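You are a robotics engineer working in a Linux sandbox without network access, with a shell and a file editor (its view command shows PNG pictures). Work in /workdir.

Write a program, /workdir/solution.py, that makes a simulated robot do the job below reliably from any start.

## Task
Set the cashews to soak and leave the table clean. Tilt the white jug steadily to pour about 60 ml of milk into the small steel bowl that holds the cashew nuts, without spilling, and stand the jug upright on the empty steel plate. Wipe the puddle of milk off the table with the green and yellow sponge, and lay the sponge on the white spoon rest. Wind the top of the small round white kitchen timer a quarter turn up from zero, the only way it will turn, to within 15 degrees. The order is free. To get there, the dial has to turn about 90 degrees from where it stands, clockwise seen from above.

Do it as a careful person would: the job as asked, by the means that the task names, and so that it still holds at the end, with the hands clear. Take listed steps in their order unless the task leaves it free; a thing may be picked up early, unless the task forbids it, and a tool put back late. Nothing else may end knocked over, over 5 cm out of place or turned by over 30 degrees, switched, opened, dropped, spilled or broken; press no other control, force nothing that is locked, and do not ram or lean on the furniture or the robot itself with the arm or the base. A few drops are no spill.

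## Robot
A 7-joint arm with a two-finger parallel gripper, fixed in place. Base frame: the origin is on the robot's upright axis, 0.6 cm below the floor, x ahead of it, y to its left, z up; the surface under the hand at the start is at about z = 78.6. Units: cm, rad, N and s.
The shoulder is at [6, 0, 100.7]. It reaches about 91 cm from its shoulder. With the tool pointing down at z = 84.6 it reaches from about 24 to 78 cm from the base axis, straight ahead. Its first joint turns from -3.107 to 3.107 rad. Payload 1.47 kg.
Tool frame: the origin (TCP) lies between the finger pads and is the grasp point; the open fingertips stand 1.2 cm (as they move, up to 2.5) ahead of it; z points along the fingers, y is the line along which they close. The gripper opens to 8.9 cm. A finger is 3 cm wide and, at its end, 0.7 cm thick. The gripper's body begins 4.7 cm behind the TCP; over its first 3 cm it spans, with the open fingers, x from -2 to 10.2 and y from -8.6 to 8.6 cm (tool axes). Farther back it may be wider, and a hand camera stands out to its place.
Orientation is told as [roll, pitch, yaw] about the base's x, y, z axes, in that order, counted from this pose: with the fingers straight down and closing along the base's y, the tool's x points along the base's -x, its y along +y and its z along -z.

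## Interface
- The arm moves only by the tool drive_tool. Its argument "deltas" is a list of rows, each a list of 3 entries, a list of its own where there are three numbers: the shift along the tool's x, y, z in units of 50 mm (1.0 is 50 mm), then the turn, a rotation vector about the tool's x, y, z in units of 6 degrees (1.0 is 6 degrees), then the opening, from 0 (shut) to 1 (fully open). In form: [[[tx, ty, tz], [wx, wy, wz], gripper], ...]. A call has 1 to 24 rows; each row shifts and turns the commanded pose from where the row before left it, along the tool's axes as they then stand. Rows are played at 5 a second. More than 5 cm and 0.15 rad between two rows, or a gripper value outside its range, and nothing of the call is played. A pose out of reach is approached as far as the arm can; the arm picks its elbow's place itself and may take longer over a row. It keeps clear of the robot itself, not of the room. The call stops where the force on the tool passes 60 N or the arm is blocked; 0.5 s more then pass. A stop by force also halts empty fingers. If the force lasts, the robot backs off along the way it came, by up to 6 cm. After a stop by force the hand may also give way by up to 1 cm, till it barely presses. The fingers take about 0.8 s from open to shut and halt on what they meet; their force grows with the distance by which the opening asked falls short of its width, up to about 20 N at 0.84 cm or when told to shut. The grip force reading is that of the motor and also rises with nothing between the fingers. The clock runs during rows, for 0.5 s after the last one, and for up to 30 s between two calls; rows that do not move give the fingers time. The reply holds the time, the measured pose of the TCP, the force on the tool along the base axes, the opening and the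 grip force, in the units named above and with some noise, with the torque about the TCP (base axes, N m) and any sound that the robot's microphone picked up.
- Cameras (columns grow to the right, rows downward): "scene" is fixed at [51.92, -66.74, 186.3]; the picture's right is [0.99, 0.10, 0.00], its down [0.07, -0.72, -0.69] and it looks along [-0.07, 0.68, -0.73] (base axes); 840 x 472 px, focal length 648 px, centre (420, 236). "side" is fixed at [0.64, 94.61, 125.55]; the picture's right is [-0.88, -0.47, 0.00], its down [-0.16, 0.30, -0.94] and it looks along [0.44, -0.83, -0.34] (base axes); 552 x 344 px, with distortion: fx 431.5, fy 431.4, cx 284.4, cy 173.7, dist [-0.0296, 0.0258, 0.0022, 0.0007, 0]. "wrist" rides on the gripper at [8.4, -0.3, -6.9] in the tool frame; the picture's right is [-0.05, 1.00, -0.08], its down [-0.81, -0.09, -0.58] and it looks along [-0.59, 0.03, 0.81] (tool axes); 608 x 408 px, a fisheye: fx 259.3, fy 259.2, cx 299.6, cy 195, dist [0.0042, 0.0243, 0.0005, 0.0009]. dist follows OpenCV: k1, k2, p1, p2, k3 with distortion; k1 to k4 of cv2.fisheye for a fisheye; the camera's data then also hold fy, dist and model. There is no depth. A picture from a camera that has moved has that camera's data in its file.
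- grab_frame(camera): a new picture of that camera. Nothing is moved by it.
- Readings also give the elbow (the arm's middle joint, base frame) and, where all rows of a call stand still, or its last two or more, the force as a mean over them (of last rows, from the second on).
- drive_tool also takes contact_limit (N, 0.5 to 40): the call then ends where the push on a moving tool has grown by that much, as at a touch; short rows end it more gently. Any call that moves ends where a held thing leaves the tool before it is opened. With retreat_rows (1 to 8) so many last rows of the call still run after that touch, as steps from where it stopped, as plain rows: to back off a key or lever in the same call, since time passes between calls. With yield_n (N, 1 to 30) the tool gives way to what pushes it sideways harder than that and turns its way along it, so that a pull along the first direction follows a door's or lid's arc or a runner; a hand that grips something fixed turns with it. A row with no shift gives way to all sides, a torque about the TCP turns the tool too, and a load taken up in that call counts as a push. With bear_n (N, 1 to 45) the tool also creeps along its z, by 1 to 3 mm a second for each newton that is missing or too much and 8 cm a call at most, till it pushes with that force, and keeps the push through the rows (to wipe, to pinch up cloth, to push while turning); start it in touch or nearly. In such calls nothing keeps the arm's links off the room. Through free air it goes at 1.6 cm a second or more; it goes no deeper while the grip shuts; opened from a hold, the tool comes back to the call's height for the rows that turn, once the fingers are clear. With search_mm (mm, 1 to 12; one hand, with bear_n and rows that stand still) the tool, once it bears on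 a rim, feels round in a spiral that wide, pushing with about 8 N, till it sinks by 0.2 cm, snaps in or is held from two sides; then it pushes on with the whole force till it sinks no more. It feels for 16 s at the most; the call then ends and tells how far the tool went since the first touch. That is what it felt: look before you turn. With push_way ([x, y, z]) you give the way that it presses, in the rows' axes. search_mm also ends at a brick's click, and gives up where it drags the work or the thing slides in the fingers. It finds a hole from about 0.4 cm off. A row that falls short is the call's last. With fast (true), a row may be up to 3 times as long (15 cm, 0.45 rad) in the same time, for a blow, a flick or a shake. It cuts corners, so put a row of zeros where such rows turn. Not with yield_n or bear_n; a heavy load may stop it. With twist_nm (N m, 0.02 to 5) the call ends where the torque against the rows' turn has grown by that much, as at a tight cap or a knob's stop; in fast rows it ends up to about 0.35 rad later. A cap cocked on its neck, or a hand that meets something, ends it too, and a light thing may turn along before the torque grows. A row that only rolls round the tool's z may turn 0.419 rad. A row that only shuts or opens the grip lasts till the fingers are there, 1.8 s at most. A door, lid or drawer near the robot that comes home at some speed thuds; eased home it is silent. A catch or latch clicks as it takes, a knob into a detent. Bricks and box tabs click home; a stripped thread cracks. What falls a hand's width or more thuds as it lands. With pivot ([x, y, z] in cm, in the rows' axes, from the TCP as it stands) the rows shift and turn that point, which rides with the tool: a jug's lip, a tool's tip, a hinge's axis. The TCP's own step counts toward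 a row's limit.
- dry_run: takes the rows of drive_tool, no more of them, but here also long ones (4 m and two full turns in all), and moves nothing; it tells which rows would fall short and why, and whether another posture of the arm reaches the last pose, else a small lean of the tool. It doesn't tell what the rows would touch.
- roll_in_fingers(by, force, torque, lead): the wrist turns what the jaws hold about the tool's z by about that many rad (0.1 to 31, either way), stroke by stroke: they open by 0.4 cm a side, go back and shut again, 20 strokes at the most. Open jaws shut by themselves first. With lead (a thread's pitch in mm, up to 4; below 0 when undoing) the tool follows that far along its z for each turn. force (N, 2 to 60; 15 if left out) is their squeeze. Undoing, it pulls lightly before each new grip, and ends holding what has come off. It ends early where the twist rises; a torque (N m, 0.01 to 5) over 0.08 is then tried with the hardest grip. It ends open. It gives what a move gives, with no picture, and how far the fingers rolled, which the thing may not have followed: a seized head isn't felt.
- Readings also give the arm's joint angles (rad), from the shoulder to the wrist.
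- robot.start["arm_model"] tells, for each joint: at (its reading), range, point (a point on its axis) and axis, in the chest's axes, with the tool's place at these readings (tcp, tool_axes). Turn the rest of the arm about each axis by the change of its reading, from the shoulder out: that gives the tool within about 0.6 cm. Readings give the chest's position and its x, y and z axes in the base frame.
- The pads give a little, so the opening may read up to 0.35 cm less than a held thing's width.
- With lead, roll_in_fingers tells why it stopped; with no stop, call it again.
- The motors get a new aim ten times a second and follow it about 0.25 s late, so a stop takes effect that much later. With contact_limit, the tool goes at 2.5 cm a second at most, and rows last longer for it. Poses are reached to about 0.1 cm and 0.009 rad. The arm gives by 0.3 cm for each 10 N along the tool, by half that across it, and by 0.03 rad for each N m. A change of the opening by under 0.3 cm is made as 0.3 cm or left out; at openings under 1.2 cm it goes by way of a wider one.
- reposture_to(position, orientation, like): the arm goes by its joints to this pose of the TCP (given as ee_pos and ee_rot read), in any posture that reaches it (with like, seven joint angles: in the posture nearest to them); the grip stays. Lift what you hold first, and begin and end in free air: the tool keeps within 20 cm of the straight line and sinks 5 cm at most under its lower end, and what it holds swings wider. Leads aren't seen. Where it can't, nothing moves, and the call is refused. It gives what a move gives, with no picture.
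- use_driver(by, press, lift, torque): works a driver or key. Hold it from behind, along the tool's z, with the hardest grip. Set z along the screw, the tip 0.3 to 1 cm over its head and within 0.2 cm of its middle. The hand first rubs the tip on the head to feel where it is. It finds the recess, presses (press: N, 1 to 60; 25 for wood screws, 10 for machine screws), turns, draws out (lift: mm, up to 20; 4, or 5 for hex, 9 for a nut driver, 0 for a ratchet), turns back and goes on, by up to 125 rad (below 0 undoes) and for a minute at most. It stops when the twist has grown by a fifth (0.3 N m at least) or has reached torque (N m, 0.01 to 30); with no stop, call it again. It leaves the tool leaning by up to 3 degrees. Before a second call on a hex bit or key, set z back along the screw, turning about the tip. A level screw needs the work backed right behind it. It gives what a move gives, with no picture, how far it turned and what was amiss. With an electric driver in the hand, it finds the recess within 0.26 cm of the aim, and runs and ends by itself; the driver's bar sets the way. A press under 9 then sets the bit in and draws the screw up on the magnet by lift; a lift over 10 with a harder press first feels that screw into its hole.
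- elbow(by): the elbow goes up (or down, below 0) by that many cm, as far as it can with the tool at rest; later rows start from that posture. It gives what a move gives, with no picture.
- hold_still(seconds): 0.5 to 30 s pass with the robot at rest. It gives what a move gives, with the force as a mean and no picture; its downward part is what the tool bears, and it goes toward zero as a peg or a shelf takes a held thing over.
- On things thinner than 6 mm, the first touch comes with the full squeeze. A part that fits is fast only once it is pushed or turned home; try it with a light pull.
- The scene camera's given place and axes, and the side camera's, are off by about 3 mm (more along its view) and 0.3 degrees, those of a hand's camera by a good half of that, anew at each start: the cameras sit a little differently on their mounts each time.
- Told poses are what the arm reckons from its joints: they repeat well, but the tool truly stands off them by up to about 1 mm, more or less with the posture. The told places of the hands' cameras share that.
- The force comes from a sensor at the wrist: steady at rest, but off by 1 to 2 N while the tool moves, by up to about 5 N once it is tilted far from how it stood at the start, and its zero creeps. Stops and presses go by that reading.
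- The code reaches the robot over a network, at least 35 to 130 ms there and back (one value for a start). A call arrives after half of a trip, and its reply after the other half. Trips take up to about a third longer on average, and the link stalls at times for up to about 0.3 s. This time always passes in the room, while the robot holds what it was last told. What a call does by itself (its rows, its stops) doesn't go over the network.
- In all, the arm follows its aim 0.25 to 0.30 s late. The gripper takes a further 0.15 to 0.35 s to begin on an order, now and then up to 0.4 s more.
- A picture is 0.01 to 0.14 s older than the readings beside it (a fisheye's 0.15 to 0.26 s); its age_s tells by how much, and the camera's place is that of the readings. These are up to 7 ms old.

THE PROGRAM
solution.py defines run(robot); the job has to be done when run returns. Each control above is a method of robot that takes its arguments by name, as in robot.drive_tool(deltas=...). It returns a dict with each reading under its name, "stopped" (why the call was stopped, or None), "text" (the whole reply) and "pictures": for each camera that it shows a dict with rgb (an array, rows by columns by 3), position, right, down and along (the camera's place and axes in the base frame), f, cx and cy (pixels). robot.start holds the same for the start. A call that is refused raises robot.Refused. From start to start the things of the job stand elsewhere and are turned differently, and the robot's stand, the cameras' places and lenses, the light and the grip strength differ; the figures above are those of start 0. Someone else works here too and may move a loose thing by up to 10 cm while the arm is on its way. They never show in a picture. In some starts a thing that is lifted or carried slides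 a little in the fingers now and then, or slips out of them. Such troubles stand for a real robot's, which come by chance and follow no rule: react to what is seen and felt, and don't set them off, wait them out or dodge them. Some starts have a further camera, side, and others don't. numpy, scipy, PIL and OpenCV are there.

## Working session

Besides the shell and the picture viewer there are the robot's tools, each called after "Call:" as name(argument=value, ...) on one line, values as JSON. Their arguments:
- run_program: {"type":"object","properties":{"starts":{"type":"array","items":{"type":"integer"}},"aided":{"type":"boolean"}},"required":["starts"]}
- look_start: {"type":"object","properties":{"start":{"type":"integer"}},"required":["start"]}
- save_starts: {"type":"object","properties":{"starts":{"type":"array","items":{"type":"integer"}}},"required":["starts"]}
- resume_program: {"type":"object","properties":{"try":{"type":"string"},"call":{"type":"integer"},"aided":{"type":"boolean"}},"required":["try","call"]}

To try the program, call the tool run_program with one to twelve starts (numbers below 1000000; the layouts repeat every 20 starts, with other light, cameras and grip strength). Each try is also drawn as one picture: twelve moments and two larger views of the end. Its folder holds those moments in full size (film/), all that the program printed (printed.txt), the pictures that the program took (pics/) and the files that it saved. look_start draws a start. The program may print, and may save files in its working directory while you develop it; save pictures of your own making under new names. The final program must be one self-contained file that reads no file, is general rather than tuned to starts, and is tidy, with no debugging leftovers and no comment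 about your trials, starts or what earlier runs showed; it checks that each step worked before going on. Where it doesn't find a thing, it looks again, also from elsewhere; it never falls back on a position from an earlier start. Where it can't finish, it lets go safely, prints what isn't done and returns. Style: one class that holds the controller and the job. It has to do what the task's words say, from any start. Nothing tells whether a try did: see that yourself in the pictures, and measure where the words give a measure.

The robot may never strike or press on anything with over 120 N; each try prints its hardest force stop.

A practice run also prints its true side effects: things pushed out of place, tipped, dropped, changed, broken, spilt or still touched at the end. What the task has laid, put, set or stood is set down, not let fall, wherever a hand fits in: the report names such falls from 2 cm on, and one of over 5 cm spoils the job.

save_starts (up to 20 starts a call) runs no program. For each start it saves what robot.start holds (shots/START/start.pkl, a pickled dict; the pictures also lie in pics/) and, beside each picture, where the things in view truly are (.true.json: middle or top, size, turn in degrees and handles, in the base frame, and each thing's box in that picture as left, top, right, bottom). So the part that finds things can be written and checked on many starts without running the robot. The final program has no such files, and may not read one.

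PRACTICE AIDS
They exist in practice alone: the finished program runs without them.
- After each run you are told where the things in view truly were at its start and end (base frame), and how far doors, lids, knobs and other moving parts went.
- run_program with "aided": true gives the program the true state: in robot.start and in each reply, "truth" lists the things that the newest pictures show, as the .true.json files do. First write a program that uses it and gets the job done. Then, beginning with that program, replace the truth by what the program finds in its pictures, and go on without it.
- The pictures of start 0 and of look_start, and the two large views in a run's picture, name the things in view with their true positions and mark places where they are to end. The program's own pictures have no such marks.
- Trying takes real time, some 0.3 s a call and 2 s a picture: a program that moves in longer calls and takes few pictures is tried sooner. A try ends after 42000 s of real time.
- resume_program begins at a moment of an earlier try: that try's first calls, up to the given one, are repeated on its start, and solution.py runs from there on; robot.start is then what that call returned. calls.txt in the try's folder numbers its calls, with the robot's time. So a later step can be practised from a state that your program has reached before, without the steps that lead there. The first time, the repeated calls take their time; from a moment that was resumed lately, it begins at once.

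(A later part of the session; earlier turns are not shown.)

View /workdir/view/a.png

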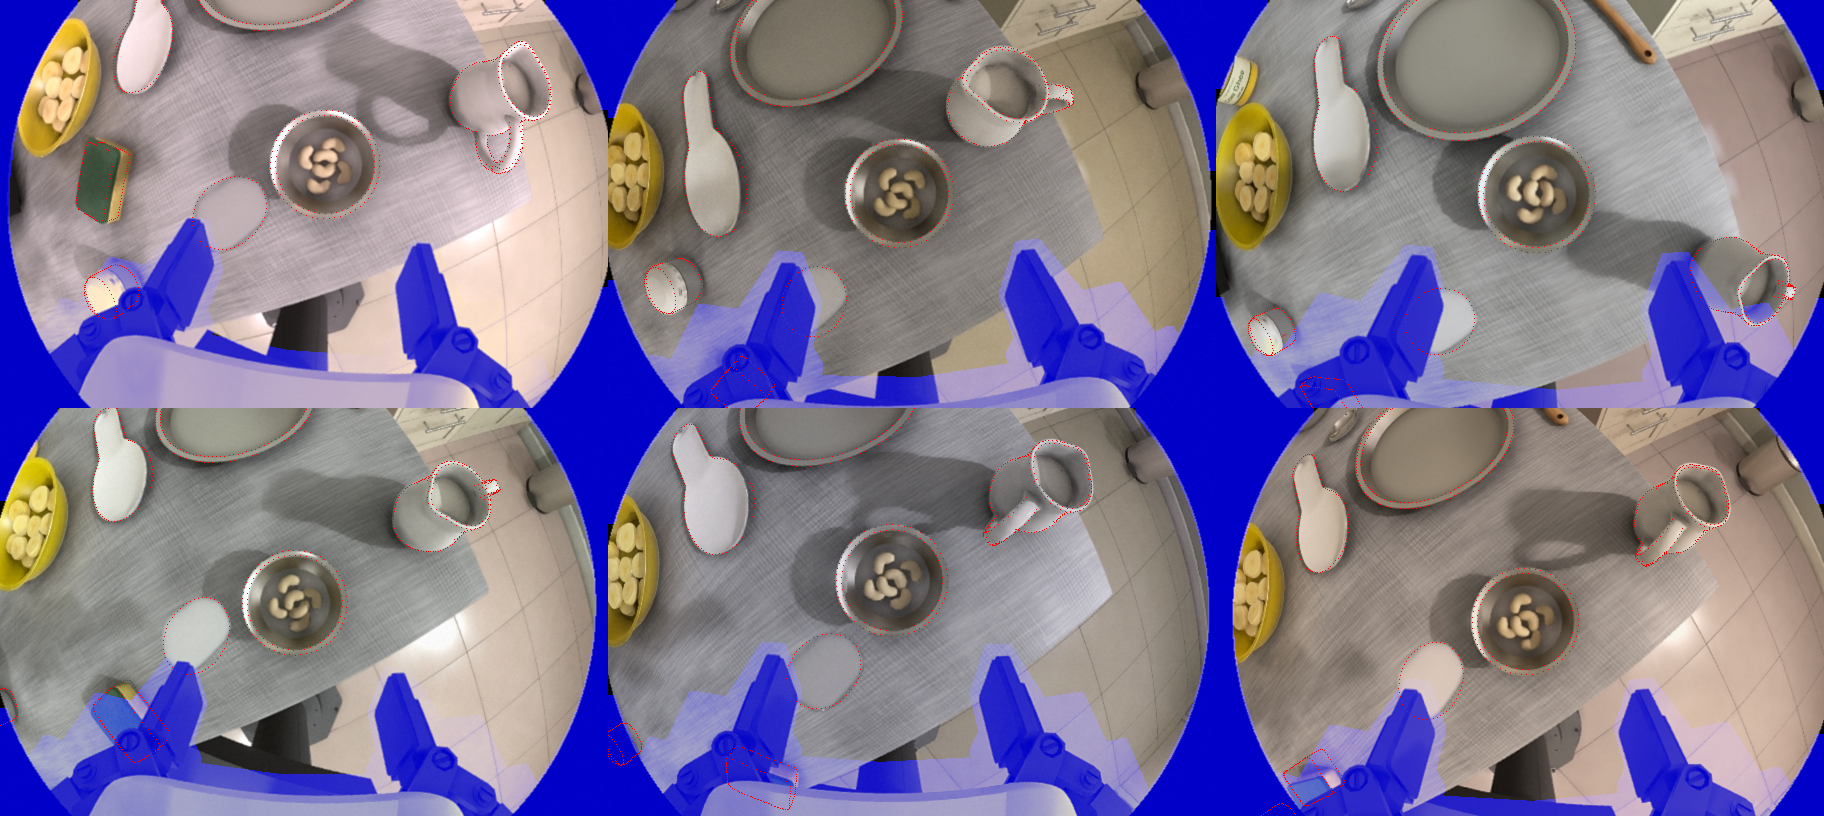

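```bash
cd /workdir; ls -la . dev runs; cat dev/common.py
```

```text
.:
total 40
drwxr-xr-x  8 agent agent 4096 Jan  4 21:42 .
drwxr-xr-x 22 root  root  4096 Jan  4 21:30 ..
drwxr-xr-x  2 agent agent 4096 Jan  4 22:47 dev
drwxr-xr-x  2 agent agent 4096 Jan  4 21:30 pics
drwxr-xr-x 19 agent agent 4096 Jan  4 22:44 runs
drwxr-xr-x 42 agent agent 4096 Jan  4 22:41 shots
-rw-r--r--  1 agent agent 7764 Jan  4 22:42 solution.py
drwxr-xr-x  3 agent agent 4096 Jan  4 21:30 start0
drwxr-xr-x  2 agent agent 4096 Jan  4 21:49 view

dev:
total 80
drwxr-xr-x 2 agent agent 4096 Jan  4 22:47 .
drwxr-xr-x 8 agent agent 4096 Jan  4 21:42 ..
-rw-r--r-- 1 agent agent 3592 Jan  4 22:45 common.py
-rw-r--r-- 1 agent agent 1351 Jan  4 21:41 e1.py
-rw-r--r-- 1 agent agent 2086 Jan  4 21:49 e2.py
-rw-r--r-- 1 agent agent 1489 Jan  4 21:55 e3.py
-rw-r--r-- 1 agent agent 1833 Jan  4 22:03 e4.py
-rw-r--r-- 1 agent agent 2223 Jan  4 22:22 e5.py
-rw-r--r-- 1 agent agent 2222 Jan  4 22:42 e6.py
-rw-r--r-- 1 agent agent 6749 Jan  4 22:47 p0_head.py
-rw-r--r-- 1 agent agent 9581 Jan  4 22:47 p1_vision.py
-rw-r--r-- 1 agent agent  727 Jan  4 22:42 pud.py
-rw-r--r-- 1 agent agent 1245 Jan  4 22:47 t1.py
-rw-r--r-- 1 agent agent  679 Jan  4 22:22 vol.py
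-rw-r--r-- 1 agent agent 4815 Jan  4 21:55 xbase.py

runs:
total 76
drwxr-xr-x 19 agent agent 4096 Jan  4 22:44 .
drwxr-xr-x  8 agent agent 4096 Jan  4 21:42 ..
drwxr-xr-x  4 agent agent 4096 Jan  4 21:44 002_start0
drwxr-xr-x  4 agent agent 4096 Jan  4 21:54 003_start0
drwxr-xr-x  4 agent agent 4096 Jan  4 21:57 004_start0
drwxr-xr-x  4 agent agent 4096 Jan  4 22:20 005_start0
drwxr-xr-x  4 agent agent 4096 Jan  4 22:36 006_start0
drwxr-xr-x  4 agent agent 4096 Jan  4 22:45 008_start20
drwxr-xr-x  4 agent agent 4096 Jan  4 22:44 008_start21
drwxr-xr-x  4 agent agent 4096 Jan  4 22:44 008_start22
drwxr-xr-x  4 agent agent 4096 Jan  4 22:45 008_start23
drwxr-xr-x  4 agent agent 4096 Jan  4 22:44 008_start24
drwxr-xr-x  4 agent agent 4096 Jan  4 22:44 008_start25
drwxr-xr-x  4 agent agent 4096 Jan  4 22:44 008_start26
drwxr-xr-x  4 agent agent 4096 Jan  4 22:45 008_start27
drwxr-xr-x  4 agent agent 4096 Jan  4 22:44 008_start28
drwxr-xr-x  4 agent agent 4096 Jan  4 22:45 008_start29
drwxr-xr-x  4 agent agent 4096 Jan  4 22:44 008_start30
drwxr-xr-x  4 agent agent 4096 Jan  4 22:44 008_start31
import pickle, json, numpy as np, cv2, glob, os
def load(s):
    return pickle.load(open(f'/workdir/shots/{s}/start.pkl','rb'))
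def truth(s):
    d={}
    for c in ('side','wrist','scene'):
        f=f'/workdir/shots/{s}/pics/000_{c}.true.json'
        if os.path.exists(f):
            for t in json.load(open(f))['things']: d[t['name']]=t
    return d
def save(n,im):
    cv2.imwrite('/workdir/view/'+n+'.png', im[...,::-1] if im.ndim==3 else im)
def grid(ims,n):
    h=max(i.shape[0] for i in ims); w=max(i.shape[1] for i in ims)
    ims=[np.pad(i if i.ndim==3 else np.dstack([i]*3),((0,h-i.shape[0]),(0,w-i.shape[1]),(0,0))) for i in ims]
    while len(ims)%n: ims.append(np.zeros_like(ims[0]))
    return np.vstack([np.hstack(ims[i:i+n]) for i in range(0,len(ims),n)])
def rd(f): return cv2.imread(f)[...,::-1].copy()
def pic(f):
    d=json.load(open(f.replace('.png','.json')))
    for k in ('position','right','down','along','dist'):
        if k in d: d[k]=np.array(d[k],float)
    d['rgb']=rd(f); return d
def pics(run,cam='wrist'):
    return sorted(glob.glob(f'/workdir/runs/{run}*/pics/*_{cam}.png'),key=lambda f:int(os.path.basename(f).split('_')[0]))
def big(im,k): return cv2.resize(im,None,fx=k,fy=k,interpolation=cv2.INTER_CUBIC if k>1 else cv2.INTER_AREA)
def project(cam,P):
    d=np.asarray(P,float)-cam['position']
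    x,y,z=d@cam['right'],d@cam['down'],d@cam['along']
    if cam.get('model')=='fisheye':
        r=np.hypot(x,y)+1e-9; t=np.arctan2(r,z); k=cam['dist']; t2=t*t
        s=t*(1+t2*(k[0]+t2*(k[1]+t2*(k[2]+t2*k[3]))))/r
        u,v=x*s,y*s
    else:
        z=np.maximum(z,1e-3); u,v=x/z,y/z
        if 'dist' in cam:
            k1,k2,p1,p2,k3=cam['dist']; r=u*u+v*v; g=1+r*(k1+r*(k2+r*k3))
            u,v=u*g+2*p1*u*v+p2*(r+2*u*u),v*g+p1*(r+2*v*v)+2*p2*u*v
    return np.stack([cam['f']*u+cam['cx'],cam.get('fy',cam['f'])*v+cam['cy']],-1)
def plane(cam,o,ex,ey,xr,yr,res):
    X,Y=np.meshgrid(np.arange(xr[0],xr[1],res),np.arange(yr[1],yr[0],-res))
    P=np.array(o)+X[...,None]*np.array(ex)+Y[...,None]*np.array(ey)
    uv=project(cam,P).astype(np.float32)
    return cv2.remap(cam['rgb'],uv[...,0],uv[...,1],cv2.INTER_CUBIC)
def ticks(im,xr,yr,res):
    im=im.copy()
    for x in range(int(np.ceil(xr[0])),int(xr[1])+1):
        for y in range(int(np.ceil(yr[0])),int(yr[1])+1):
            cv2.circle(im,(int(round((x-xr[0])/res)),int(round((yr[1]-y)/res))),1 if x%5 or y%5 else 3,(255,0,0),-1)
    return im
def data(f):
    D={}
    for p in pickle.load(open(f,'rb')):
        p['rgb']=cv2.imdecode(p['rgb'],1)
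        for k in ('position','right','down','along'): p[k]=np.array(p[k],float)
        D[p['tag']]=p
    return D
def datas(pat='0*'):
    return sorted(glob.glob(f'/workdir/runs/{pat}/data.pkl'))
def poses(T):
    z=T['milk jug']['foot_top_z'][0] if 'steel serving plate' not in T else T['steel serving plate']['foot_top_z'][0]; o={}
    j=T['milk jug']; a=np.radians(j['yaw']); o['jug']=np.array([j['centre'][0]-1.83*np.cos(a),j['centre'][1]-1.83*np.sin(a),z,a])
    for k,n in (('bowl','cashew bowl'),('plate','steel serving plate'),('timer','dial'),('puddle','puddle'),('rest','spoon rest')):
        if n in T: o[k]=np.array([*T[n]['centre'][:2],z,np.radians(T[n].get('yaw',0))])
    t=T['sponge']; k=np.array(t['corners'])[:,:2]
    e=k[1]-k[0] if np.linalg.norm(k[1]-k[0])>np.linalg.norm(k[2]-k[1]) else k[2]-k[1]
    o['sponge']=np.array([*t['centre'][:2],z,np.arctan2(e[1],e[0])])
    return o
def top(p,pose,h,xr,yr,res):
    a=pose[3]; return plane(p,pose[:3]+[0,0,h],[np.cos(a),np.sin(a),0],[-np.sin(a),np.cos(a),0],xr,yr,res)
```

```bash
cd /workdir/dev; cat p0_head.py; cat p1_vision.py; cat t1.py
```

```text
"""Soak the cashews, wipe up the puddle and wind the timer.

Things are found by matching their outlines to the edges in several pictures.
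A place is (x, y, z of the foot, yaw) in the base frame. Units: cm, rad, N, ml.
"""
from types import SimpleNamespace

import cv2
import numpy as np
from scipy.spatial.transform import Rotation

UP = np.array([0.0, 0.0, 1.0])
DOWN = np.diag([-1.0, 1.0, -1.0])
NOMINAL_TABLE = 78.2
FULL_OPENING = 8.9

# The jug's x axis points to its handle. Its wall is listed as (height, outer radius).
JUG_WALL = np.array([(0, 2.72), (1, 3.1), (2, 3.42), (3, 3.68), (3.6, 3.75), (4.4, 3.68),
                     (5, 3.52), (6, 3.27), (7, 3.05), (8, 2.9), (9, 2.95), (10, 3.08)])
JUG_HANDLE = np.array([(3.1, 8.2), (4.2, 8.65), (5.3, 8.65), (6.3, 8.15), (6.95, 7.3), (7.15, 6.3),
                       (6.85, 5.1), (6.0, 3.9), (4.9, 3.05), (3.7, 2.7)])
JUG_HEIGHT = 10.0
JUG_THICKNESS = 0.28
JUG_LIP = 3.9
BOWL_RADIUS, BOWL_HEIGHT = 4.75, 4.1
PLATE_RADIUS, PLATE_HEIGHT = 10.45, 2.4
SPONGE_SIZE = np.array([9.0, 6.0, 3.2])
TIMER_RADIUS, TIMER_SEAM, TIMER_HEIGHT = 3.1, 3.5, 6.1
REST_HEIGHT = 1.6


# ---------------------------------------------------------------- geometry

def turn_about(axis, angle):
    return Rotation.from_euler(axis, angle).as_matrix()


def hand(yaw, lean=0.0):
    """Tool axes with the camera's side towards yaw; lean swings the fingers towards that side."""
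    return turn_about("z", yaw + np.pi) @ turn_about("y", lean) @ DOWN


def heading(yaw):
    return np.array([np.cos(yaw), np.sin(yaw), 0.0])


def bearing(vector):
    return np.arctan2(vector[1], vector[0])


def wrap(angle, period=2 * np.pi):
    return (angle + period / 2) % period - period / 2


def apart(a, b):
    """Distance in the table's plane."""
    return np.linalg.norm(np.asarray(a)[..., :2] - np.asarray(b)[..., :2], axis=-1)


def placed(points, places):
    """Points of a thing in the base frame, for one place or for an array of places."""
    places = np.asarray(places, np.float32)[..., None, :]
    x, y, z = np.asarray(points, np.float32).T
    cos, sin = np.cos(places[..., 3]), np.sin(places[..., 3])
    return np.stack([places[..., 0] + cos * x - sin * y,
                     places[..., 1] + sin * x + cos * y, places[..., 2] + z], -1)


def ring(radius, z, count=32):
    angle = np.linspace(0, 2 * np.pi, count + 1)
    return np.stack([radius * np.cos(angle), radius * np.sin(angle), np.full(count + 1, z)], -1)


def disc(radius, z):
    return np.vstack([[(0, 0, z)], ring(radius / 2, z, 5)[1:], ring(radius, z, 10)[1:]])


def box(low, high):
    return np.array(np.meshgrid(*zip(low, high)), float).reshape(3, -1).T


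def line(corners, spacing):
    """Evenly spaced points along a polyline."""
    corners = np.asarray(corners, float)
    run = np.r_[0, np.cumsum(np.linalg.norm(np.diff(corners, axis=0), axis=1))]
    at = np.linspace(0, run[-1], max(2, int(round(run[-1] / spacing)) + 1))
    return np.stack([np.interp(at, run, column) for column in corners.T], -1)


def grid_around(centre, radius, step):
    ticks = np.arange(-int(radius / step), int(radius / step) + 1) * step
    points = np.stack(np.meshgrid(ticks, ticks, [0.0]), -1).reshape(-1, 3)
    return points[np.linalg.norm(points, axis=1) <= radius] + np.asarray(centre)[:3]


# ---------------------------------------------------------------- shapes

def spout_bulge(angle, z):
    """How far the spout stands out of the jug's round wall."""
    rise = np.clip((z - 7.8) / (JUG_HEIGHT - 7.8), 0, 1) ** 1.3
    return (JUG_LIP - JUG_WALL[-1, 1]) * rise * np.exp(-(wrap(angle - np.pi) / 0.4) ** 2)


def jug_bore(z):
    return np.interp(z, *JUG_WALL.T) - JUG_THICKNESS


def shape(lines, solids, patches, yaws, radius, height):
    """lines: edges seen from any side; solids: convex parts that make the silhouette;
    patches: points with the tone expected there; yaws: the turns to try."""
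    return SimpleNamespace(lines=lines, solids=solids, patches=patches, yaws=np.radians(yaws),
                           radius=radius, height=height)


def jug_shape():
    mouth = JUG_WALL[-1, 1] + spout_bulge(np.linspace(0, 2 * np.pi, 49), JUG_HEIGHT)
    rims = [ring(mouth, JUG_HEIGHT - 0.1, 48), ring(mouth - JUG_THICKNESS, JUG_HEIGHT - 0.05, 48)]
    spine = np.insert(JUG_HANDLE, 1, 0, axis=1)
    hoops = [ring(radius, z) for z, radius in JUG_WALL]
    body = [np.vstack(hoops[:8]), np.vstack(hoops[7:10]), np.vstack([hoops[9], rims[0]])]
    knot = np.vstack([box((-0.28, -0.55, -0.28), (0.28, 0.55, 0.28)),
                      np.diag([0.44, 0.63, 0.44]), -np.diag([0.44, 0.63, 0.44])])
    handle = [np.vstack([a + knot, b + knot]) for a, b in zip(spine, spine[1:])]
    sides = [spine[:7] + (0, y, 0) for y in (-0.62, 0.62)]
    skin = np.vstack([disc(2.5, 8), spine[1:6]])
    return shape(rims + sides, body + handle, {"pale": skin}, range(0, 360, 15), 3.9, JUG_HEIGHT)


def rest_shape():
    half = np.array([(5.8, 0), (5.6, 1.7), (4.7, 3.05), (3.3, 4.1), (1.7, 4.65), (0, 4.78), (-1.9, 4.6),
                     (-3.8, 3.9), (-5.2, 3.0), (-6.1, 2.38), (-13.8, 2.33), (-15.0, 1.75), (-15.7, 0.7)])
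    edge = np.insert(np.vstack([half, half[::-1] * (1, -1)]), 2, REST_HEIGHT, axis=1)
    skin = np.vstack([disc(3.6, 1.0), line([(-6, 0, 1), (-14, 0, 1)], 1.2)])
    return shape([edge], [], {"white": skin}, range(0, 360, 8), 5.3, 2.8)


def sponge_shape(size, tone):
    x, y = size[:2] / 2
    quarter = np.array([(x, y - 0.5), (x - 0.5, y)])
    corners = np.vstack([quarter, quarter[::-1] * (-1, 1), -quarter, quarter[::-1] * (1, -1), quarter[:1]])
    top, foot = (np.insert(corners, 2, z, axis=1) for z in (size[2] - 0.15, 0.15))
    skin = disc(0.75, size[2]) * (x, y, 1)
    return shape([top], [np.vstack([top, foot])], {tone: skin}, range(0, 180, 12), x, size[2])


def timer_shape():
    hoops = [ring(2.9, 0), ring(TIMER_RADIUS, 0.5), ring(TIMER_RADIUS, 4.9), ring(2.8, 5.6),
             ring(2.2, TIMER_HEIGHT)]
    return shape([ring(2.95, 5.2)], [np.vstack(hoops)], {"white": disc(1.9, TIMER_HEIGHT)}, [0],
                 TIMER_RADIUS, TIMER_HEIGHT)


SHAPES = {
    "jug": jug_shape(),
    "rest": rest_shape(),
    "timer": timer_shape(),
    "sponge": sponge_shape(SPONGE_SIZE, "green"),
    "bowl": shape([ring(BOWL_RADIUS, BOWL_HEIGHT - 0.1), ring(4.3, BOWL_HEIGHT - 0.1)], [],
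                  {"nutty": disc(2.4, 2.2)}, [0], BOWL_RADIUS, BOWL_HEIGHT),
    "plate": shape([ring(PLATE_RADIUS, PLATE_HEIGHT - 0.1, 48), ring(9.7, PLATE_HEIGHT - 0.1, 48)], [],
                   {"plain": disc(6.5, 0.4)}, [0], PLATE_RADIUS, PLATE_HEIGHT),
    "puddle": shape([ring(1, 0.05) * (4.85, 3.55, 1)], [], {"plain": disc(1, 0.1) * (3.5, 2.3, 1)},
                    range(0, 180, 20), 4.8, 0.1),
}


# ---------------------------------------------------------------- pictures

def project(view, points):
    """Pixels of points in the base frame; what lies behind the camera falls outside the picture."""
    local = (np.asarray(points, np.float32) - np.float32(view.eye)) @ np.float32(view.axes)
    x, y, z = local[..., 0], local[..., 1], local[..., 2]
    k = view.dist
    if view.fisheye:
        across = np.hypot(x, y) + 1e-6
        angle = np.minimum(np.arctan2(across, z), 1.6)
        sq = angle * angle
        gain = angle * (1 + sq * (k[0] + sq * (k[1] + sq * (k[2] + sq * k[3])))) / across
        u, v = x * gain, y * gain
    else:
        z = np.maximum(z, 0.7 * np.hypot(x, y) + 1e-6)
        x, y = x / z, y / z
        sq = x * x + y * y
        gain = 1 + sq * (k[0] + sq * (k[1] + sq * k[4]))
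        u = x * gain + 2 * k[2] * x * y + k[3] * (sq + 2 * x * x)
        v = y * gain + 2 * k[3] * x * y + k[2] * (sq + 2 * y * y)
    return np.stack([view.fx * u + view.cx, view.fy * v + view.cy], -1)


def sample(image, pixels):
    """Interpolated values of an image; zero outside of it."""
    flat = np.asarray(pixels, np.float32).reshape(-1, 2)
    width = min(len(flat), 4096)
    table = np.pad(flat, ((0, -len(flat) % width), (0, 0))).reshape(-1, width, 2)
    values = cv2.remap(image, table, None, cv2.INTER_LINEAR).reshape((-1,) + image.shape[2:])
    return values[:len(flat)].reshape(pixels.shape[:-1] + image.shape[2:])


def blur(image, sigma):
    return cv2.GaussianBlur(image, (0, 0), sigma)


def ramp(value, zero, one):
    return np.clip((value - zero) / (one - zero), 0, 1)


def shadow_of(view, solids):
    """Mask of the pixels that convex solids cover."""
    mask = np.zeros(view.rgb.shape[:2], np.uint8)
    for solid in solids:
        cv2.fillConvexPoly(mask, cv2.convexHull(np.int32(np.round(project(view, solid)))), 1)
    return mask


def edge_field(log):
    """Strength and direction of edges as a doubled angle, so that either polarity counts alike."""
    layers = np.dstack([blur(log.mean(2), 0.8), blur(log[..., ::2] - log[..., 1:2], 1.3) * 0.8])
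    gx, gy = (cv2.Scharr(layers, -1, dx, 1 - dx) / 32 for dx in (1, 0))
    xx, yy, xy = (gx * gx).sum(2), (gy * gy).sum(2), (gx * gy).sum(2)
    norm = np.sqrt(xx + yy + 1e-9) * (np.sqrt(blur(xx + yy, 2.5)) + 0.015) * 1.25
    return np.dstack([(xx - yy) / norm, 2 * xy / norm])


def tone_maps(view, log):
    """How well each pixel fits each tone, measured against the colour of its surroundings."""
    small = view.rgb[::8, ::8].copy()
    shut = view.clear[::8, ::8] < 0.5
    small[shut] = np.median(small[~shut], axis=0)
    around = cv2.resize(cv2.medianBlur(small, 25), view.rgb.shape[1::-1])
    red, green, blue = np.moveaxis(blur(log, 1.0) - np.log(np.float32(around) + 10), 2, 0)
    light, warm, leaf = (red + green + blue) / 3, (red + green) / 2 - blue, green - np.maximum(red, blue)
    neutral = ramp(np.maximum(np.abs(warm), 2 * np.abs(red - green)), 0.45, 0.25)
    grey = blur(log.mean(2), 1.0)
    rough = blur(np.abs(grey - blur(grey, 2.0)), 1.5)
    return {"green": ramp(leaf, 0.05, 0.2),
            "yellow": ramp(warm, 0.3, 0.55),
            "nutty": ramp(warm, 0.03, 0.2) * ramp(warm, 0.9, 0.6),
            "white": ramp(light, -0.05, 0.2) * neutral,
            "pale": ramp(light, -0.9, -0.5) * neutral,
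            "plain": ramp(rough, 0.009, 0.002) * ramp(light, -0.7, -0.4) * neutral}


def make_view(picture, screens=(), shift=0.0):
    """A picture prepared for matching. screens: solids that hide part of it; shift corrects its place."""
    view = SimpleNamespace(
        rgb=np.ascontiguousarray(picture["rgb"], np.uint8), eye=np.array(picture["position"], float) + shift,
        axes=np.array([picture["right"], picture["down"], picture["along"]], float).T,
        fx=float(picture["f"]), fy=float(picture.get("fy", picture["f"])),
        cx=float(picture["cx"]), cy=float(picture["cy"]), fisheye=picture.get("model") == "fisheye",
        dist=[float(k) for k in picture.get("dist", [0] * 5)])
    hidden = shadow_of(view, screens)
    if view.fisheye:
        hidden |= cv2.morphologyEx(np.uint8(blur(view.rgb, 1).max(2) < 10), cv2.MORPH_OPEN, np.ones((9, 9)))
    view.clear = np.float32(1 - cv2.dilate(hidden, np.ones((7, 7))))
    view.log = np.log(np.float32(view.rgb) + 10)
    edges = edge_field(view.log) * view.clear[..., None]
    view.sharp = np.dstack([edges, view.clear])
    view.broad = np.dstack([1.8 * blur(edges, 2.2), view.clear])
    view.tones = {name: np.dstack([tone * view.clear, view.clear]) for name, tone in tone_maps(view, view.log).items()}
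    return view


# ---------------------------------------------------------------- matching

def strokes(lines, spacing):
    """Cuts lines into short strokes: an array of (start, end)."""
    cut = [line(corners, spacing) for corners in lines]
    return np.concatenate([np.stack([points[:-1], points[1:]], 1) for points in cut])


def outline(form, place, view):
    """The strokes that a thing shows to a camera: its lines and its silhouette."""
    parts = [strokes(form.lines, 0.5)]
    if form.solids:
        solids = [placed(solid, place) for solid in form.solids]
        hulls = [cv2.convexHull(project(view, solid), returnPoints=False)[:, 0] for solid in solids]
        rim = strokes([solid[np.r_[hull, hull[0]]] for solid, hull in zip(form.solids, hulls)], 0.4)
        inside = cv2.erode(shadow_of(view, solids), np.ones((5, 5)))
        parts.append(rim[sample(inside, project(view, placed(rim.mean(1), place))) == 0])
    return np.concatenate(parts)


def edge_support(view, field, starts, ends):
    """For each stroke, how well an edge runs along it, and whether it is in sight."""
    a, b = project(view, starts), project(view, ends)
    values = sample(field, (a + b) / 2)
    dx, dy = b[..., 0] - a[..., 0], b[..., 1] - a[..., 1]
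    support = (values[..., 0] * (dy * dy - dx * dx) - values[..., 1] * 2 * dx * dy) / (dx * dx + dy * dy + 1e-9)
    return support, values[..., 2]


def edge_score(views, outlines, places, broad=False):
    total, seen = 0.0, 0.0
    for view, marks in zip(views, outlines):
        support, clear = edge_support(view, view.broad if broad else view.sharp,
                                      placed(marks[:, 0], places), placed(marks[:, 1], places))
        total, seen = total + support.mean(-1), seen + clear.mean(-1)
    return total / np.maximum(seen, 0.3 + 0.3 * len(views))


def tone_score(views, form, places):
    sums = sum(sample(view.tones[tone], project(view, placed(points, places))).mean(-2)
               for view in views for tone, points in form.patches.items())
    return sums[..., 0] / np.maximum(sums[..., 1], 0.3)


def refine(form, place, views, free_height=False):
    """Climbs to the best fit near a place. Returns the place and its score."""
    place = np.array(place, float)
    ways = np.array(np.meshgrid([0, -1, 1], [0, -1, 1], [0, -1, 1] if free_height else [0],
                                [0, -0.2, 0.2] if len(form.yaws) > 1 else [0])).reshape(4, -1).T
    for step, broad in ((0.4, True), (0.2, True), (0.12, False), (0.04, False)):
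        outlines = [outline(form, place, view) for view in views]
        for _ in range(6):
            scores = edge_score(views, outlines, place + step * ways, broad)
            place = place + step * ways[scores.argmax()]
            if scores.argmax() == 0:
                break
    return place, float(scores.max() * (0.3 + 0.7 * tone_score(views, form, place)))


def search(form, spots, views, count=4):
    """The best few fits of a thing among spots on the table, best first, as (place, score)."""
    yaws = form.yaws
    places = np.c_[np.repeat(spots, len(yaws), 0), np.tile(yaws, len(spots))]
    if len(places) > 20000:
        rough = np.max([tone_score(views, form, places[i::len(yaws)])
                        for i in range(0, len(yaws), len(yaws) // 3 + 1)], 0)
        rough = rough * np.max([edge_score(views, [strokes(form.lines[:1], 1.5)] * len(views), places[i::len(yaws)], True)
                                + 0.25 for i in range(0, len(yaws), len(yaws) // 3 + 1)], 0)
        places = places[np.repeat(rough >= np.sort(rough)[-20000 // len(yaws)], len(yaws))]
    marks = [strokes(form.lines, max(1.2, form.radius / 4))] * len(views)
    scores = edge_score(views, marks, places, True) * (0.3 + 0.7 * tone_score(views, form, places))
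    fits = []
    for _ in range(count):
        best = places[scores.argmax()]
        fits.append(refine(form, best, views))
        alike = np.abs(wrap(places[:, 3] - best[3])) < (0.8 if yaws[-1] > np.pi else 4)
        scores[(apart(places, best) < 3) & alike] = -1
    return sorted(fits, key=lambda fit: -fit[1])


# ---------------------------------------------------------------- the hand

def finger_reach(opening):
    """How far the fingertips stand ahead of the TCP."""
    return np.interp(opening, [0, 3, 5.2, 6.2, 7.2, FULL_OPENING], [2.5, 2.45, 2.2, 2.0, 1.75, 1.2])


def hand_solids(opening):
    """Convex parts of the gripper in the tool frame."""
    gap, tip = opening / 2, finger_reach(opening)
    finger = np.vstack([box((-1.6, gap, tip), (1.6, gap + 0.9, tip)), box((-1.6, gap, tip - 4), (1.6, gap + 1.6, tip - 4))])
    link = box((-1.7, gap - 0.6, -5.0), (1.7, gap + 3.2, tip - 3.2))
    knuckle = box((-1.7, 3.5, -7.5), (1.7, gap + 4.2, -4.5))
    palm = [box((-2.0, y, -7.5), (3.5, y + 2.2, -4.6)) for y in (-4.4, -2.2, 0, 2.2)]
    return [part * (1, side, 1) for part in (finger, link, knuckle) for side in (-1, 1)] + palm
from common import *
exec(open('p0_head.py').read()+open('p1_vision.py').read())
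def mk(p,shift=np.zeros(3)):
    t,R=p['tool']
    return make_view(p,[s@R.T+t for s in hand_solids(p['opening'])],R@shift if p.get('model')=='fisheye' else 0)
def tp(T):
    P=poses(T); P['rest'][:3]+=5.1*heading(P['rest'][3]); return P
def draw(v,form,place,im=None,k=1,col=(255,0,0)):
    im=big(v.rgb,k).copy() if im is None else im
    for u in project(v,placed(outline(form,place,v).mean(1),place)): cv2.circle(im,tuple(np.int32((u+.5)*k)),1 if k>1 else 0,col,-1)
    return im
if __name__=='__main__':
  import time
  for f in datas():
    D=data(f);P=tp(D['timer3']['truth']); t=time.time()
    V=[mk(D[k]) for k in ('survey0','survey1','survey2','scene2')]
    g=grid_around((0,0,NOMINAL_TABLE),88,1.); g=g[(apart(g,(0,0))>24)&(g[:,0]+.45*g[:,1]>0)]
    o=''
    for k,form in SHAPES.items():
        r=search(form,g,V,5)
        ok=[x for x in r if apart(x[0],P[k])<2.5]; bad=[x for x in r if apart(x[0],P[k])>=2.5]
        o+=' %s %s|%s'%(k[:3],('%.2f %.1f'%(ok[0][1],apart(ok[0][0],P[k]))+(' %d'%np.degrees(wrap(ok[0][0][3]-P[k][3])) if k=='jug' else '')) if ok else 'MISS','%.2f'%bad[0][1] if bad else '-')
    print(f[-11:-9],o,round(time.time()-t))
```

```bash
cd /workdir/dev; cat xbase.py; cat e5.py; cat e6.py; cat vol.py; cat pud.py
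```

```text
import numpy as np, cv2, pickle, time
from scipy.spatial.transform import Rotation as Rot
DOWN=np.diag([-1.,1.,-1.])
def rz(a): return Rot.from_euler('z',a).as_matrix()
def ry(a): return Rot.from_euler('y',a).as_matrix()
def rx(a): return Rot.from_euler('x',a).as_matrix()
def wrap(a): return (a+np.pi)%(2*np.pi)-np.pi
UP=np.array([0,0,1.])
class X:
    def __init__(s,robot):
        s.r=robot; s.T={}; s.take(robot.start); s.g=min(1,robot.start['opening']/8.9); s.log=[]
        w=robot.start['pictures'].get('wrist') or robot.grab_frame(camera='wrist')['pictures']['wrist']
        s.cp=s.R.T@(np.array(w['position'])-s.p); s.cR=s.R.T@np.array([w['right'],w['down'],w['along']]).T
    def take(s,o):
        if 'ee_pos' in o: s.o=o
        if 'ee_pos' in o:
            s.p=np.array(o['ee_pos']); s.R=Rot.from_euler('xyz',o['ee_rot']).as_matrix()@DOWN
        tr=o.get('truth')
        if tr:
            for t in (tr['things'] if isinstance(tr,dict) else tr): s.T[t['name']]=t
        return o
    def rows(s,p0,R0,p,R,g,step=4.,turn=.14):
        rv=Rot.from_matrix(R0.T@R).as_rotvec()
        n=max(1,int(np.ceil(max(np.linalg.norm(p-p0)/step,np.linalg.norm(rv)/turn))))
        out=[]
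        for i in range(n):
            Ri=R0@Rot.from_rotvec(rv*i/n).as_matrix()
            out.append([(Ri.T@(p-p0)/n/5).tolist(),(rv/n/np.radians(6)).tolist(),g])
        return out
    def go(s,p=None,R=None,g=None,step=4.,turn=.14,**k):
        p=s.p if p is None else np.array(p,float); R=s.R if R is None else R
        if g is not None: s.g=g
        rows=s.rows(s.p,s.R,p,R,s.g,step,turn)
        for i in range(0,len(rows),24):
            o=s.take(s.r.drive_tool(deltas=rows[i:i+24],**k))
            if o['stopped']: print('STOP',o['stopped']); break
        e=np.linalg.norm(s.p-p); a=np.linalg.norm(Rot.from_matrix(s.R.T@R).as_rotvec())
        if e>.3 or a>.02: print('off',round(e,2),round(a,3),p.round(1),o['joint angles'])
        return o
    def grip(s,g,n=3):
        s.g=g
        return s.take(s.r.drive_tool(deltas=[[[0,0,0],[0,0,0],g]]*n))
    def pic(s,c='wrist',tag=None):
        o=s.take(s.r.grab_frame(camera=c)); return o['pictures'][c]
    def hold(s,t): return s.take(s.r.hold_still(seconds=t))
    def st(s,tag=''):
        o=s.o; print(tag,'t',o['clock'],'p',o['ee_pos'],'r',o['ee_rot'],'F',o.get('mean force',o['contact_force']),'M',o['torque'],'op',o['opening'],'gf',o['grip_force'])
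    def campose(s,target,dist,yaw,pitch):
        R=rz(yaw)@ry(pitch)@DOWN
        c=np.array(target)-dist*(R@s.cR[:,2])
        return c-R@s.cp,R
    def kin(s):
        m=s.r.start['arm_model']; s.at=np.array(m['at']); s.lim=np.array(m['range']); c=np.array(s.r.start['chest position'])
        s.pt=np.array(m['point'])+c; s.ax=np.array(m['axis']); s.ax/=np.linalg.norm(s.ax,axis=1)[:,None]
        s.tcp=np.array(m['tcp'])+c; s.tR=Rot.from_matrix(np.array(m['tool_axes']).T).as_matrix()
    def fk(s,q):
        Rs=Rot.from_rotvec(s.ax*(q-s.at)[:,None]).as_matrix()
        R=np.eye(3); t=np.zeros(3); P=np.zeros((7,3)); A=np.zeros((7,3))
        for i in range(7):
            P[i]=R@s.pt[i]+t; A[i]=R@s.ax[i]
            R=R@Rs[i]; t=P[i]-R@s.pt[i]
        p=R@s.tcp+t
        return p,R@s.tR,np.vstack([np.cross(A,p-P).T/30,A.T]),P
    def ik(s,p,R,q,n=60,home=None):
        q=np.array(q,float)
        for i in range(n):
            a,B,J,_=s.fk(q)
            e=np.r_[(p-a)/30,Rot.from_matrix(R@B.T).as_rotvec()]
            Ji=J.T@np.linalg.inv(J@J.T+1e-4*np.eye(6))
            d=Ji@e
            if home is not None and i<n-8:
                g=(home-q)*np.array([.15,0,.3,0,.1,0,0])+1.0*(np.maximum(0,s.lim[:,0]+.5-q)-np.maximum(0,q-s.lim[:,1]+.5))
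                d=d+g-Ji@(J@g)
            q=np.clip(q+d*min(1,.4/max(1e-9,np.abs(d).max())),s.lim[:,0],s.lim[:,1])
        return q,np.linalg.norm(e)
    def posture(s,p,R,q7=None):
        if not hasattr(s,'at'): s.kin()
        az=np.arctan2(p[1],p[0]-6); home=np.array([az,0,0,1.5,0,1.5,0]); best=None
        for w in ((-2.5,0,2.5) if q7 is None else (q7,)):
            h=home.copy(); h[6]=w
            q,e=s.ik(p,R,h,home=home)
            m=np.minimum(q-s.lim[:,0],s.lim[:,1]-q)
            c=e*100+np.abs(q-home)[[0,2,4]].sum()+10*np.maximum(0,.4-m).sum()
            if best is None or c<best[0]: best=(c,q,e)
        return best[1],best[2]
    def jump(s,p,R,q7=None):
        p=np.array(p,float); q,e=s.posture(p,R,q7)
        try:
            o=s.take(s.r.reposture_to(position=p.tolist(),orientation=Rot.from_matrix(R@DOWN).as_euler('xyz').tolist(),like=q.tolist()))
        except s.r.Refused as x:
            print('REFUSED',x,q.round(2),e); return False
        d=np.abs(np.array(o['joint angles'])-q).max()
        if d>.05 or o['stopped']: print('jump',q.round(2),e,o['joint angles'],o['stopped'])
        return True
def run(robot):
    s=X(robot)
    j=s.T['milk jug']; z0=j['foot_top_z'][0]
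    a=np.radians(j['yaw']); h=np.array([np.cos(a),np.sin(a),0]); c=np.array(j['centre'])-1.83*h; c[2]=z0
    b=np.array(s.T['cashew bowl']['centre']); b[2]=z0
    pl=np.array(s.T['steel serving plate']['centre']); pl[2]=z0; pl[:2]*=1-2/np.hypot(*pl[:2])
    R=rz(a+np.pi)@DOWN
    def weigh(tag,n=14,amp=.06):
        F=[]
        for i in range(n):
            o=s.take(robot.drive_tool(deltas=[[[0,amp*(-1)**i,0],[0,0,0],s.g]]+[[[0,0,0],[0,0,0],s.g]]*5)); F.append(o['mean force'])
        F=np.array(F); print(tag,o['clock'],np.mean(F,0).round(3),np.std(F,0).round(3),F[:,2].tolist())
    s.jump(c+[0,0,22],R,2.5); s.pic()
    s.go(c+[0,0,14],R); weigh('empty',amp=.02); weigh('empty',amp=.06);weigh('empty',amp=.2); weigh('empty',amp=.6)
    G=6.2
    s.go(c+[0,0,14],R);s.go(c+[0,0,G],R,step=1); s.grip(.88); s.grip(.6,5); s.st(); s.pic()
    s.go(c+[0,0,G+7],R,step=1); weigh('full',amp=.15); s.pic(); print(s.T['milk jug'])
    yaw=2.8; d=np.array([np.cos(yaw),np.sin(yaw),0]); lip=np.array([-3.9,0,G-10])
    def pose(t):
        R=rz(yaw)@ry(np.radians(t))@DOWN
        L=b-1.8*d+UP*np.interp(t,[0,20,35,45,55,70],[16,13,10.,8.2,7,6])
        return L-R@lip,R
    def tilt(ts):
        rows=[];p,R=s.p,s.R
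        for t in ts:
            p1,R1=pose(t); rows+=s.rows(p,R,p1,R1,s.g); p,R=p1,R1
        s.take(robot.drive_tool(deltas=rows)); s.pic(); s.pic('scene'); s.st((t,s.T['milk jug']['tilt']))
    s.go(*pose(0),step=1.5,turn=.1); weigh('full',amp=.15); s.pic(); print(s.o['joint angles'])
    tilt(np.arange(2,35,2))
    tilt(np.arange(35,59,1))
    for i in range(5): s.hold(.5); s.st(); s.pic('scene')
    tilt(np.arange(54,-1,-3))
    weigh('after',amp=.15); s.pic('scene'); print(s.T['milk jug'],s.T['cashew bowl'])
    s.go(pl+[0,0,G+6],rz(yaw)@DOWN,step=1.5); s.st(s.o['joint angles']); weigh('after',amp=.15)
    s.go(pl+[0,0,G+1.2],rz(yaw)@DOWN,step=1)
    s.go(pl+[0,0,G-.5],rz(yaw)@DOWN,step=.1,contact_limit=3); s.st(); s.pic();  print(s.T['milk jug'])
    s.grip(1); s.go(s.p+[0,0,7],step=1); s.go(b+[0,0,18]+d*4); weigh('empty',amp=.15); s.pic(); print(s.T['milk jug'])
    s.go(b+[0,0,9]+d*3); s.pic(); s.pic('scene')
def run(robot):
    s=X(robot); D=[]
    def snap(tag,c='wrist'):
        p=dict(s.pic(c)); p['rgb']=cv2.imencode('.png',p['rgb'])[1]; p['tool']=(s.p,s.R); p['opening']=s.o['opening']; p['truth']=dict(s.T); p['tag']=tag; D.append(p)
    def over(c,h,pitch=.5,jump=False):
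        a=np.arctan2(c[1],c[0]-6)+np.pi; R=rz(a)@ry(pitch)@DOWN
        p=np.array([c[0],c[1],z0+h])-R@s.cp
        (s.jump if jump else s.go)(p,R)
    j=s.T['milk jug']; z0=j['foot_top_z'][0]
    pud=min(PUD,key=lambda e:np.hypot(e[0][0]-j['centre'][0],e[0][1]-j['centre'][1]))[1]
    s.T['puddle']={'centre':pud}
    snap('scene0','scene'); snap('wrist0')
    if 'side' in robot.start['pictures']: snap('side0','side')
    for i,az in enumerate((70,25,-20)):
        az=np.radians(az); over([6+48*np.cos(az),48*np.sin(az)],120-z0,.42,i==0); snap('survey%d'%i)
        if i!=1: snap('scene%d'%(i+1),'scene')
    over(s.T['milk jug']['centre'],28,jump=True); snap('jug0')
    over(s.T['cashew bowl']['centre'],27); snap('bowl0')
    over(s.T['spoon rest']['centre'],30); snap('rest0')
    over(pud,27,jump=True); snap('puddle0')
    j=s.T['milk jug']
    a=np.radians(j['yaw']); h=np.array([np.cos(a),np.sin(a),0]); c=np.array(j['centre'])-1.83*h; c[2]=z0
    R=rz(a+np.pi)@DOWN
    if s.jump(c+[0,0,20]+h*2,R):
        snap('jug1')
        s.go(c+[0,0,14]-2*h,R); snap('jug2')
        s.go(c+[0,0,13]+2*h,R); snap('jug3')
        j=s.T['milk jug']
        a=np.radians(j['yaw']); h=np.array([np.cos(a),np.sin(a),0]); c=np.array(j['centre'])-1.83*h; c[2]=z0
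        s.go(c+[0,0,11.8],R); snap('jug4')
        s.go(c+[0,0,22],R)
    t=s.T['sponge']; c=np.array(t['centre']); k=np.array(t['corners'])[:,:2]; c[2]=z0
    e=k[1]-k[0] if np.linalg.norm(k[1]-k[0])>np.linalg.norm(k[2]-k[1]) else k[2]-k[1]
    if e@c[:2]>0: e=-e
    R=rz(np.arctan2(e[1],e[0]))@DOWN
    if s.jump(c+[0,0,20],R):
        snap('sponge0'); s.go(c+[0,0,9],R); snap('sponge1'); s.go(c+[0,0,18],R)
    c=np.array(s.T['dial']['centre']); c[2]=z0; a=np.arctan2(c[1],c[0]-6)+np.pi+2.1
    if s.jump(c+[0,0,18],rz(a)@DOWN):
        snap('timer0')
        for i in range(3):
            s.go(c+[0,0,9],rz(a-2.1*i)@DOWN); snap('timer%d'%(i+1))
    pickle.dump(D,open('data.pkl','wb'))
import numpy as np
Z=[0,1,2,3,3.6,4.4,5,6,7,8,9,10]; RO=[2.72,3.1,3.42,3.68,3.75,3.68,3.52,3.27,3.05,2.9,2.95,3.08]
def vox(wall=.28,floor=.5,d=.08):
    x,y,z=np.meshgrid(np.arange(-4+d/2,4,d),np.arange(-4+d/2,4,d),np.arange(floor+d/2,10,d),indexing='ij')
    a=np.arctan2(y,x)
    r=np.interp(z,Z,RO)-wall+.82*np.clip((z-7.8)/2.2,0,1)**1.3*np.exp(-(a/.42)**2)
    m=np.hypot(x,y)<r
    return x[m],z[m],d**3
if __name__=='__main__':
    x,z,dv=vox()
    print([(h,round((z<h).sum()*dv)) for h in np.arange(4,9,.5).tolist()])
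    for head in (0,.2):
        print([(t,round(((z-10)*np.cos(np.radians(t))-(x-3.75)*np.sin(np.radians(t))<head).sum()*dv)) for t in range(25,85,5)])
PUD=[([61.3, 1.1], [40.6, 22.0, 78.6]), ([63.4, 5.2], [39.7, 19.6, 78.9]), ([51.5, -9.7], [38.2, 17.6, 78.5]), ([55.6, -0.6], [35.1, 18.6, 78.9]), ([61.3, -4.7], [41.8, 11.7, 78.1]), ([57.0, -3.9], [36.4, 15.6, 77.8]), ([63.1, 11.0], [40.0, 22.9, 77.1]), ([59.1, 6.7], [38.0, 25.1, 77.1]), ([34.4, -23.8], [39.6, -9.9, 77.4]), ([38.1, -36.9], [38.2, -8.9, 77.4]), ([60.5, -8.9], [45.5, 13.6, 78.4]), ([32.4, -41.8], [35.4, -11.1, 77.7]), ([46.6, -6.6], [39.5, 10.7, 77.9]), ([47.9, -1.8], [40.4, 16.5, 78.2]), ([57.5, -10.4], [39.1, 12.9, 77.7]), ([50.5, -1.2], [42.5, 16.1, 78.4]), ([53.2, -2.6], [39.8, 20.3, 78.8]), ([61.9, -9.2], [44.3, 8.5, 78.6]), ([45.5, -35.9], [39.1, -7.3, 77.1]), ([46.2, -4.1], [34.2, 19.2, 78.9])]
```

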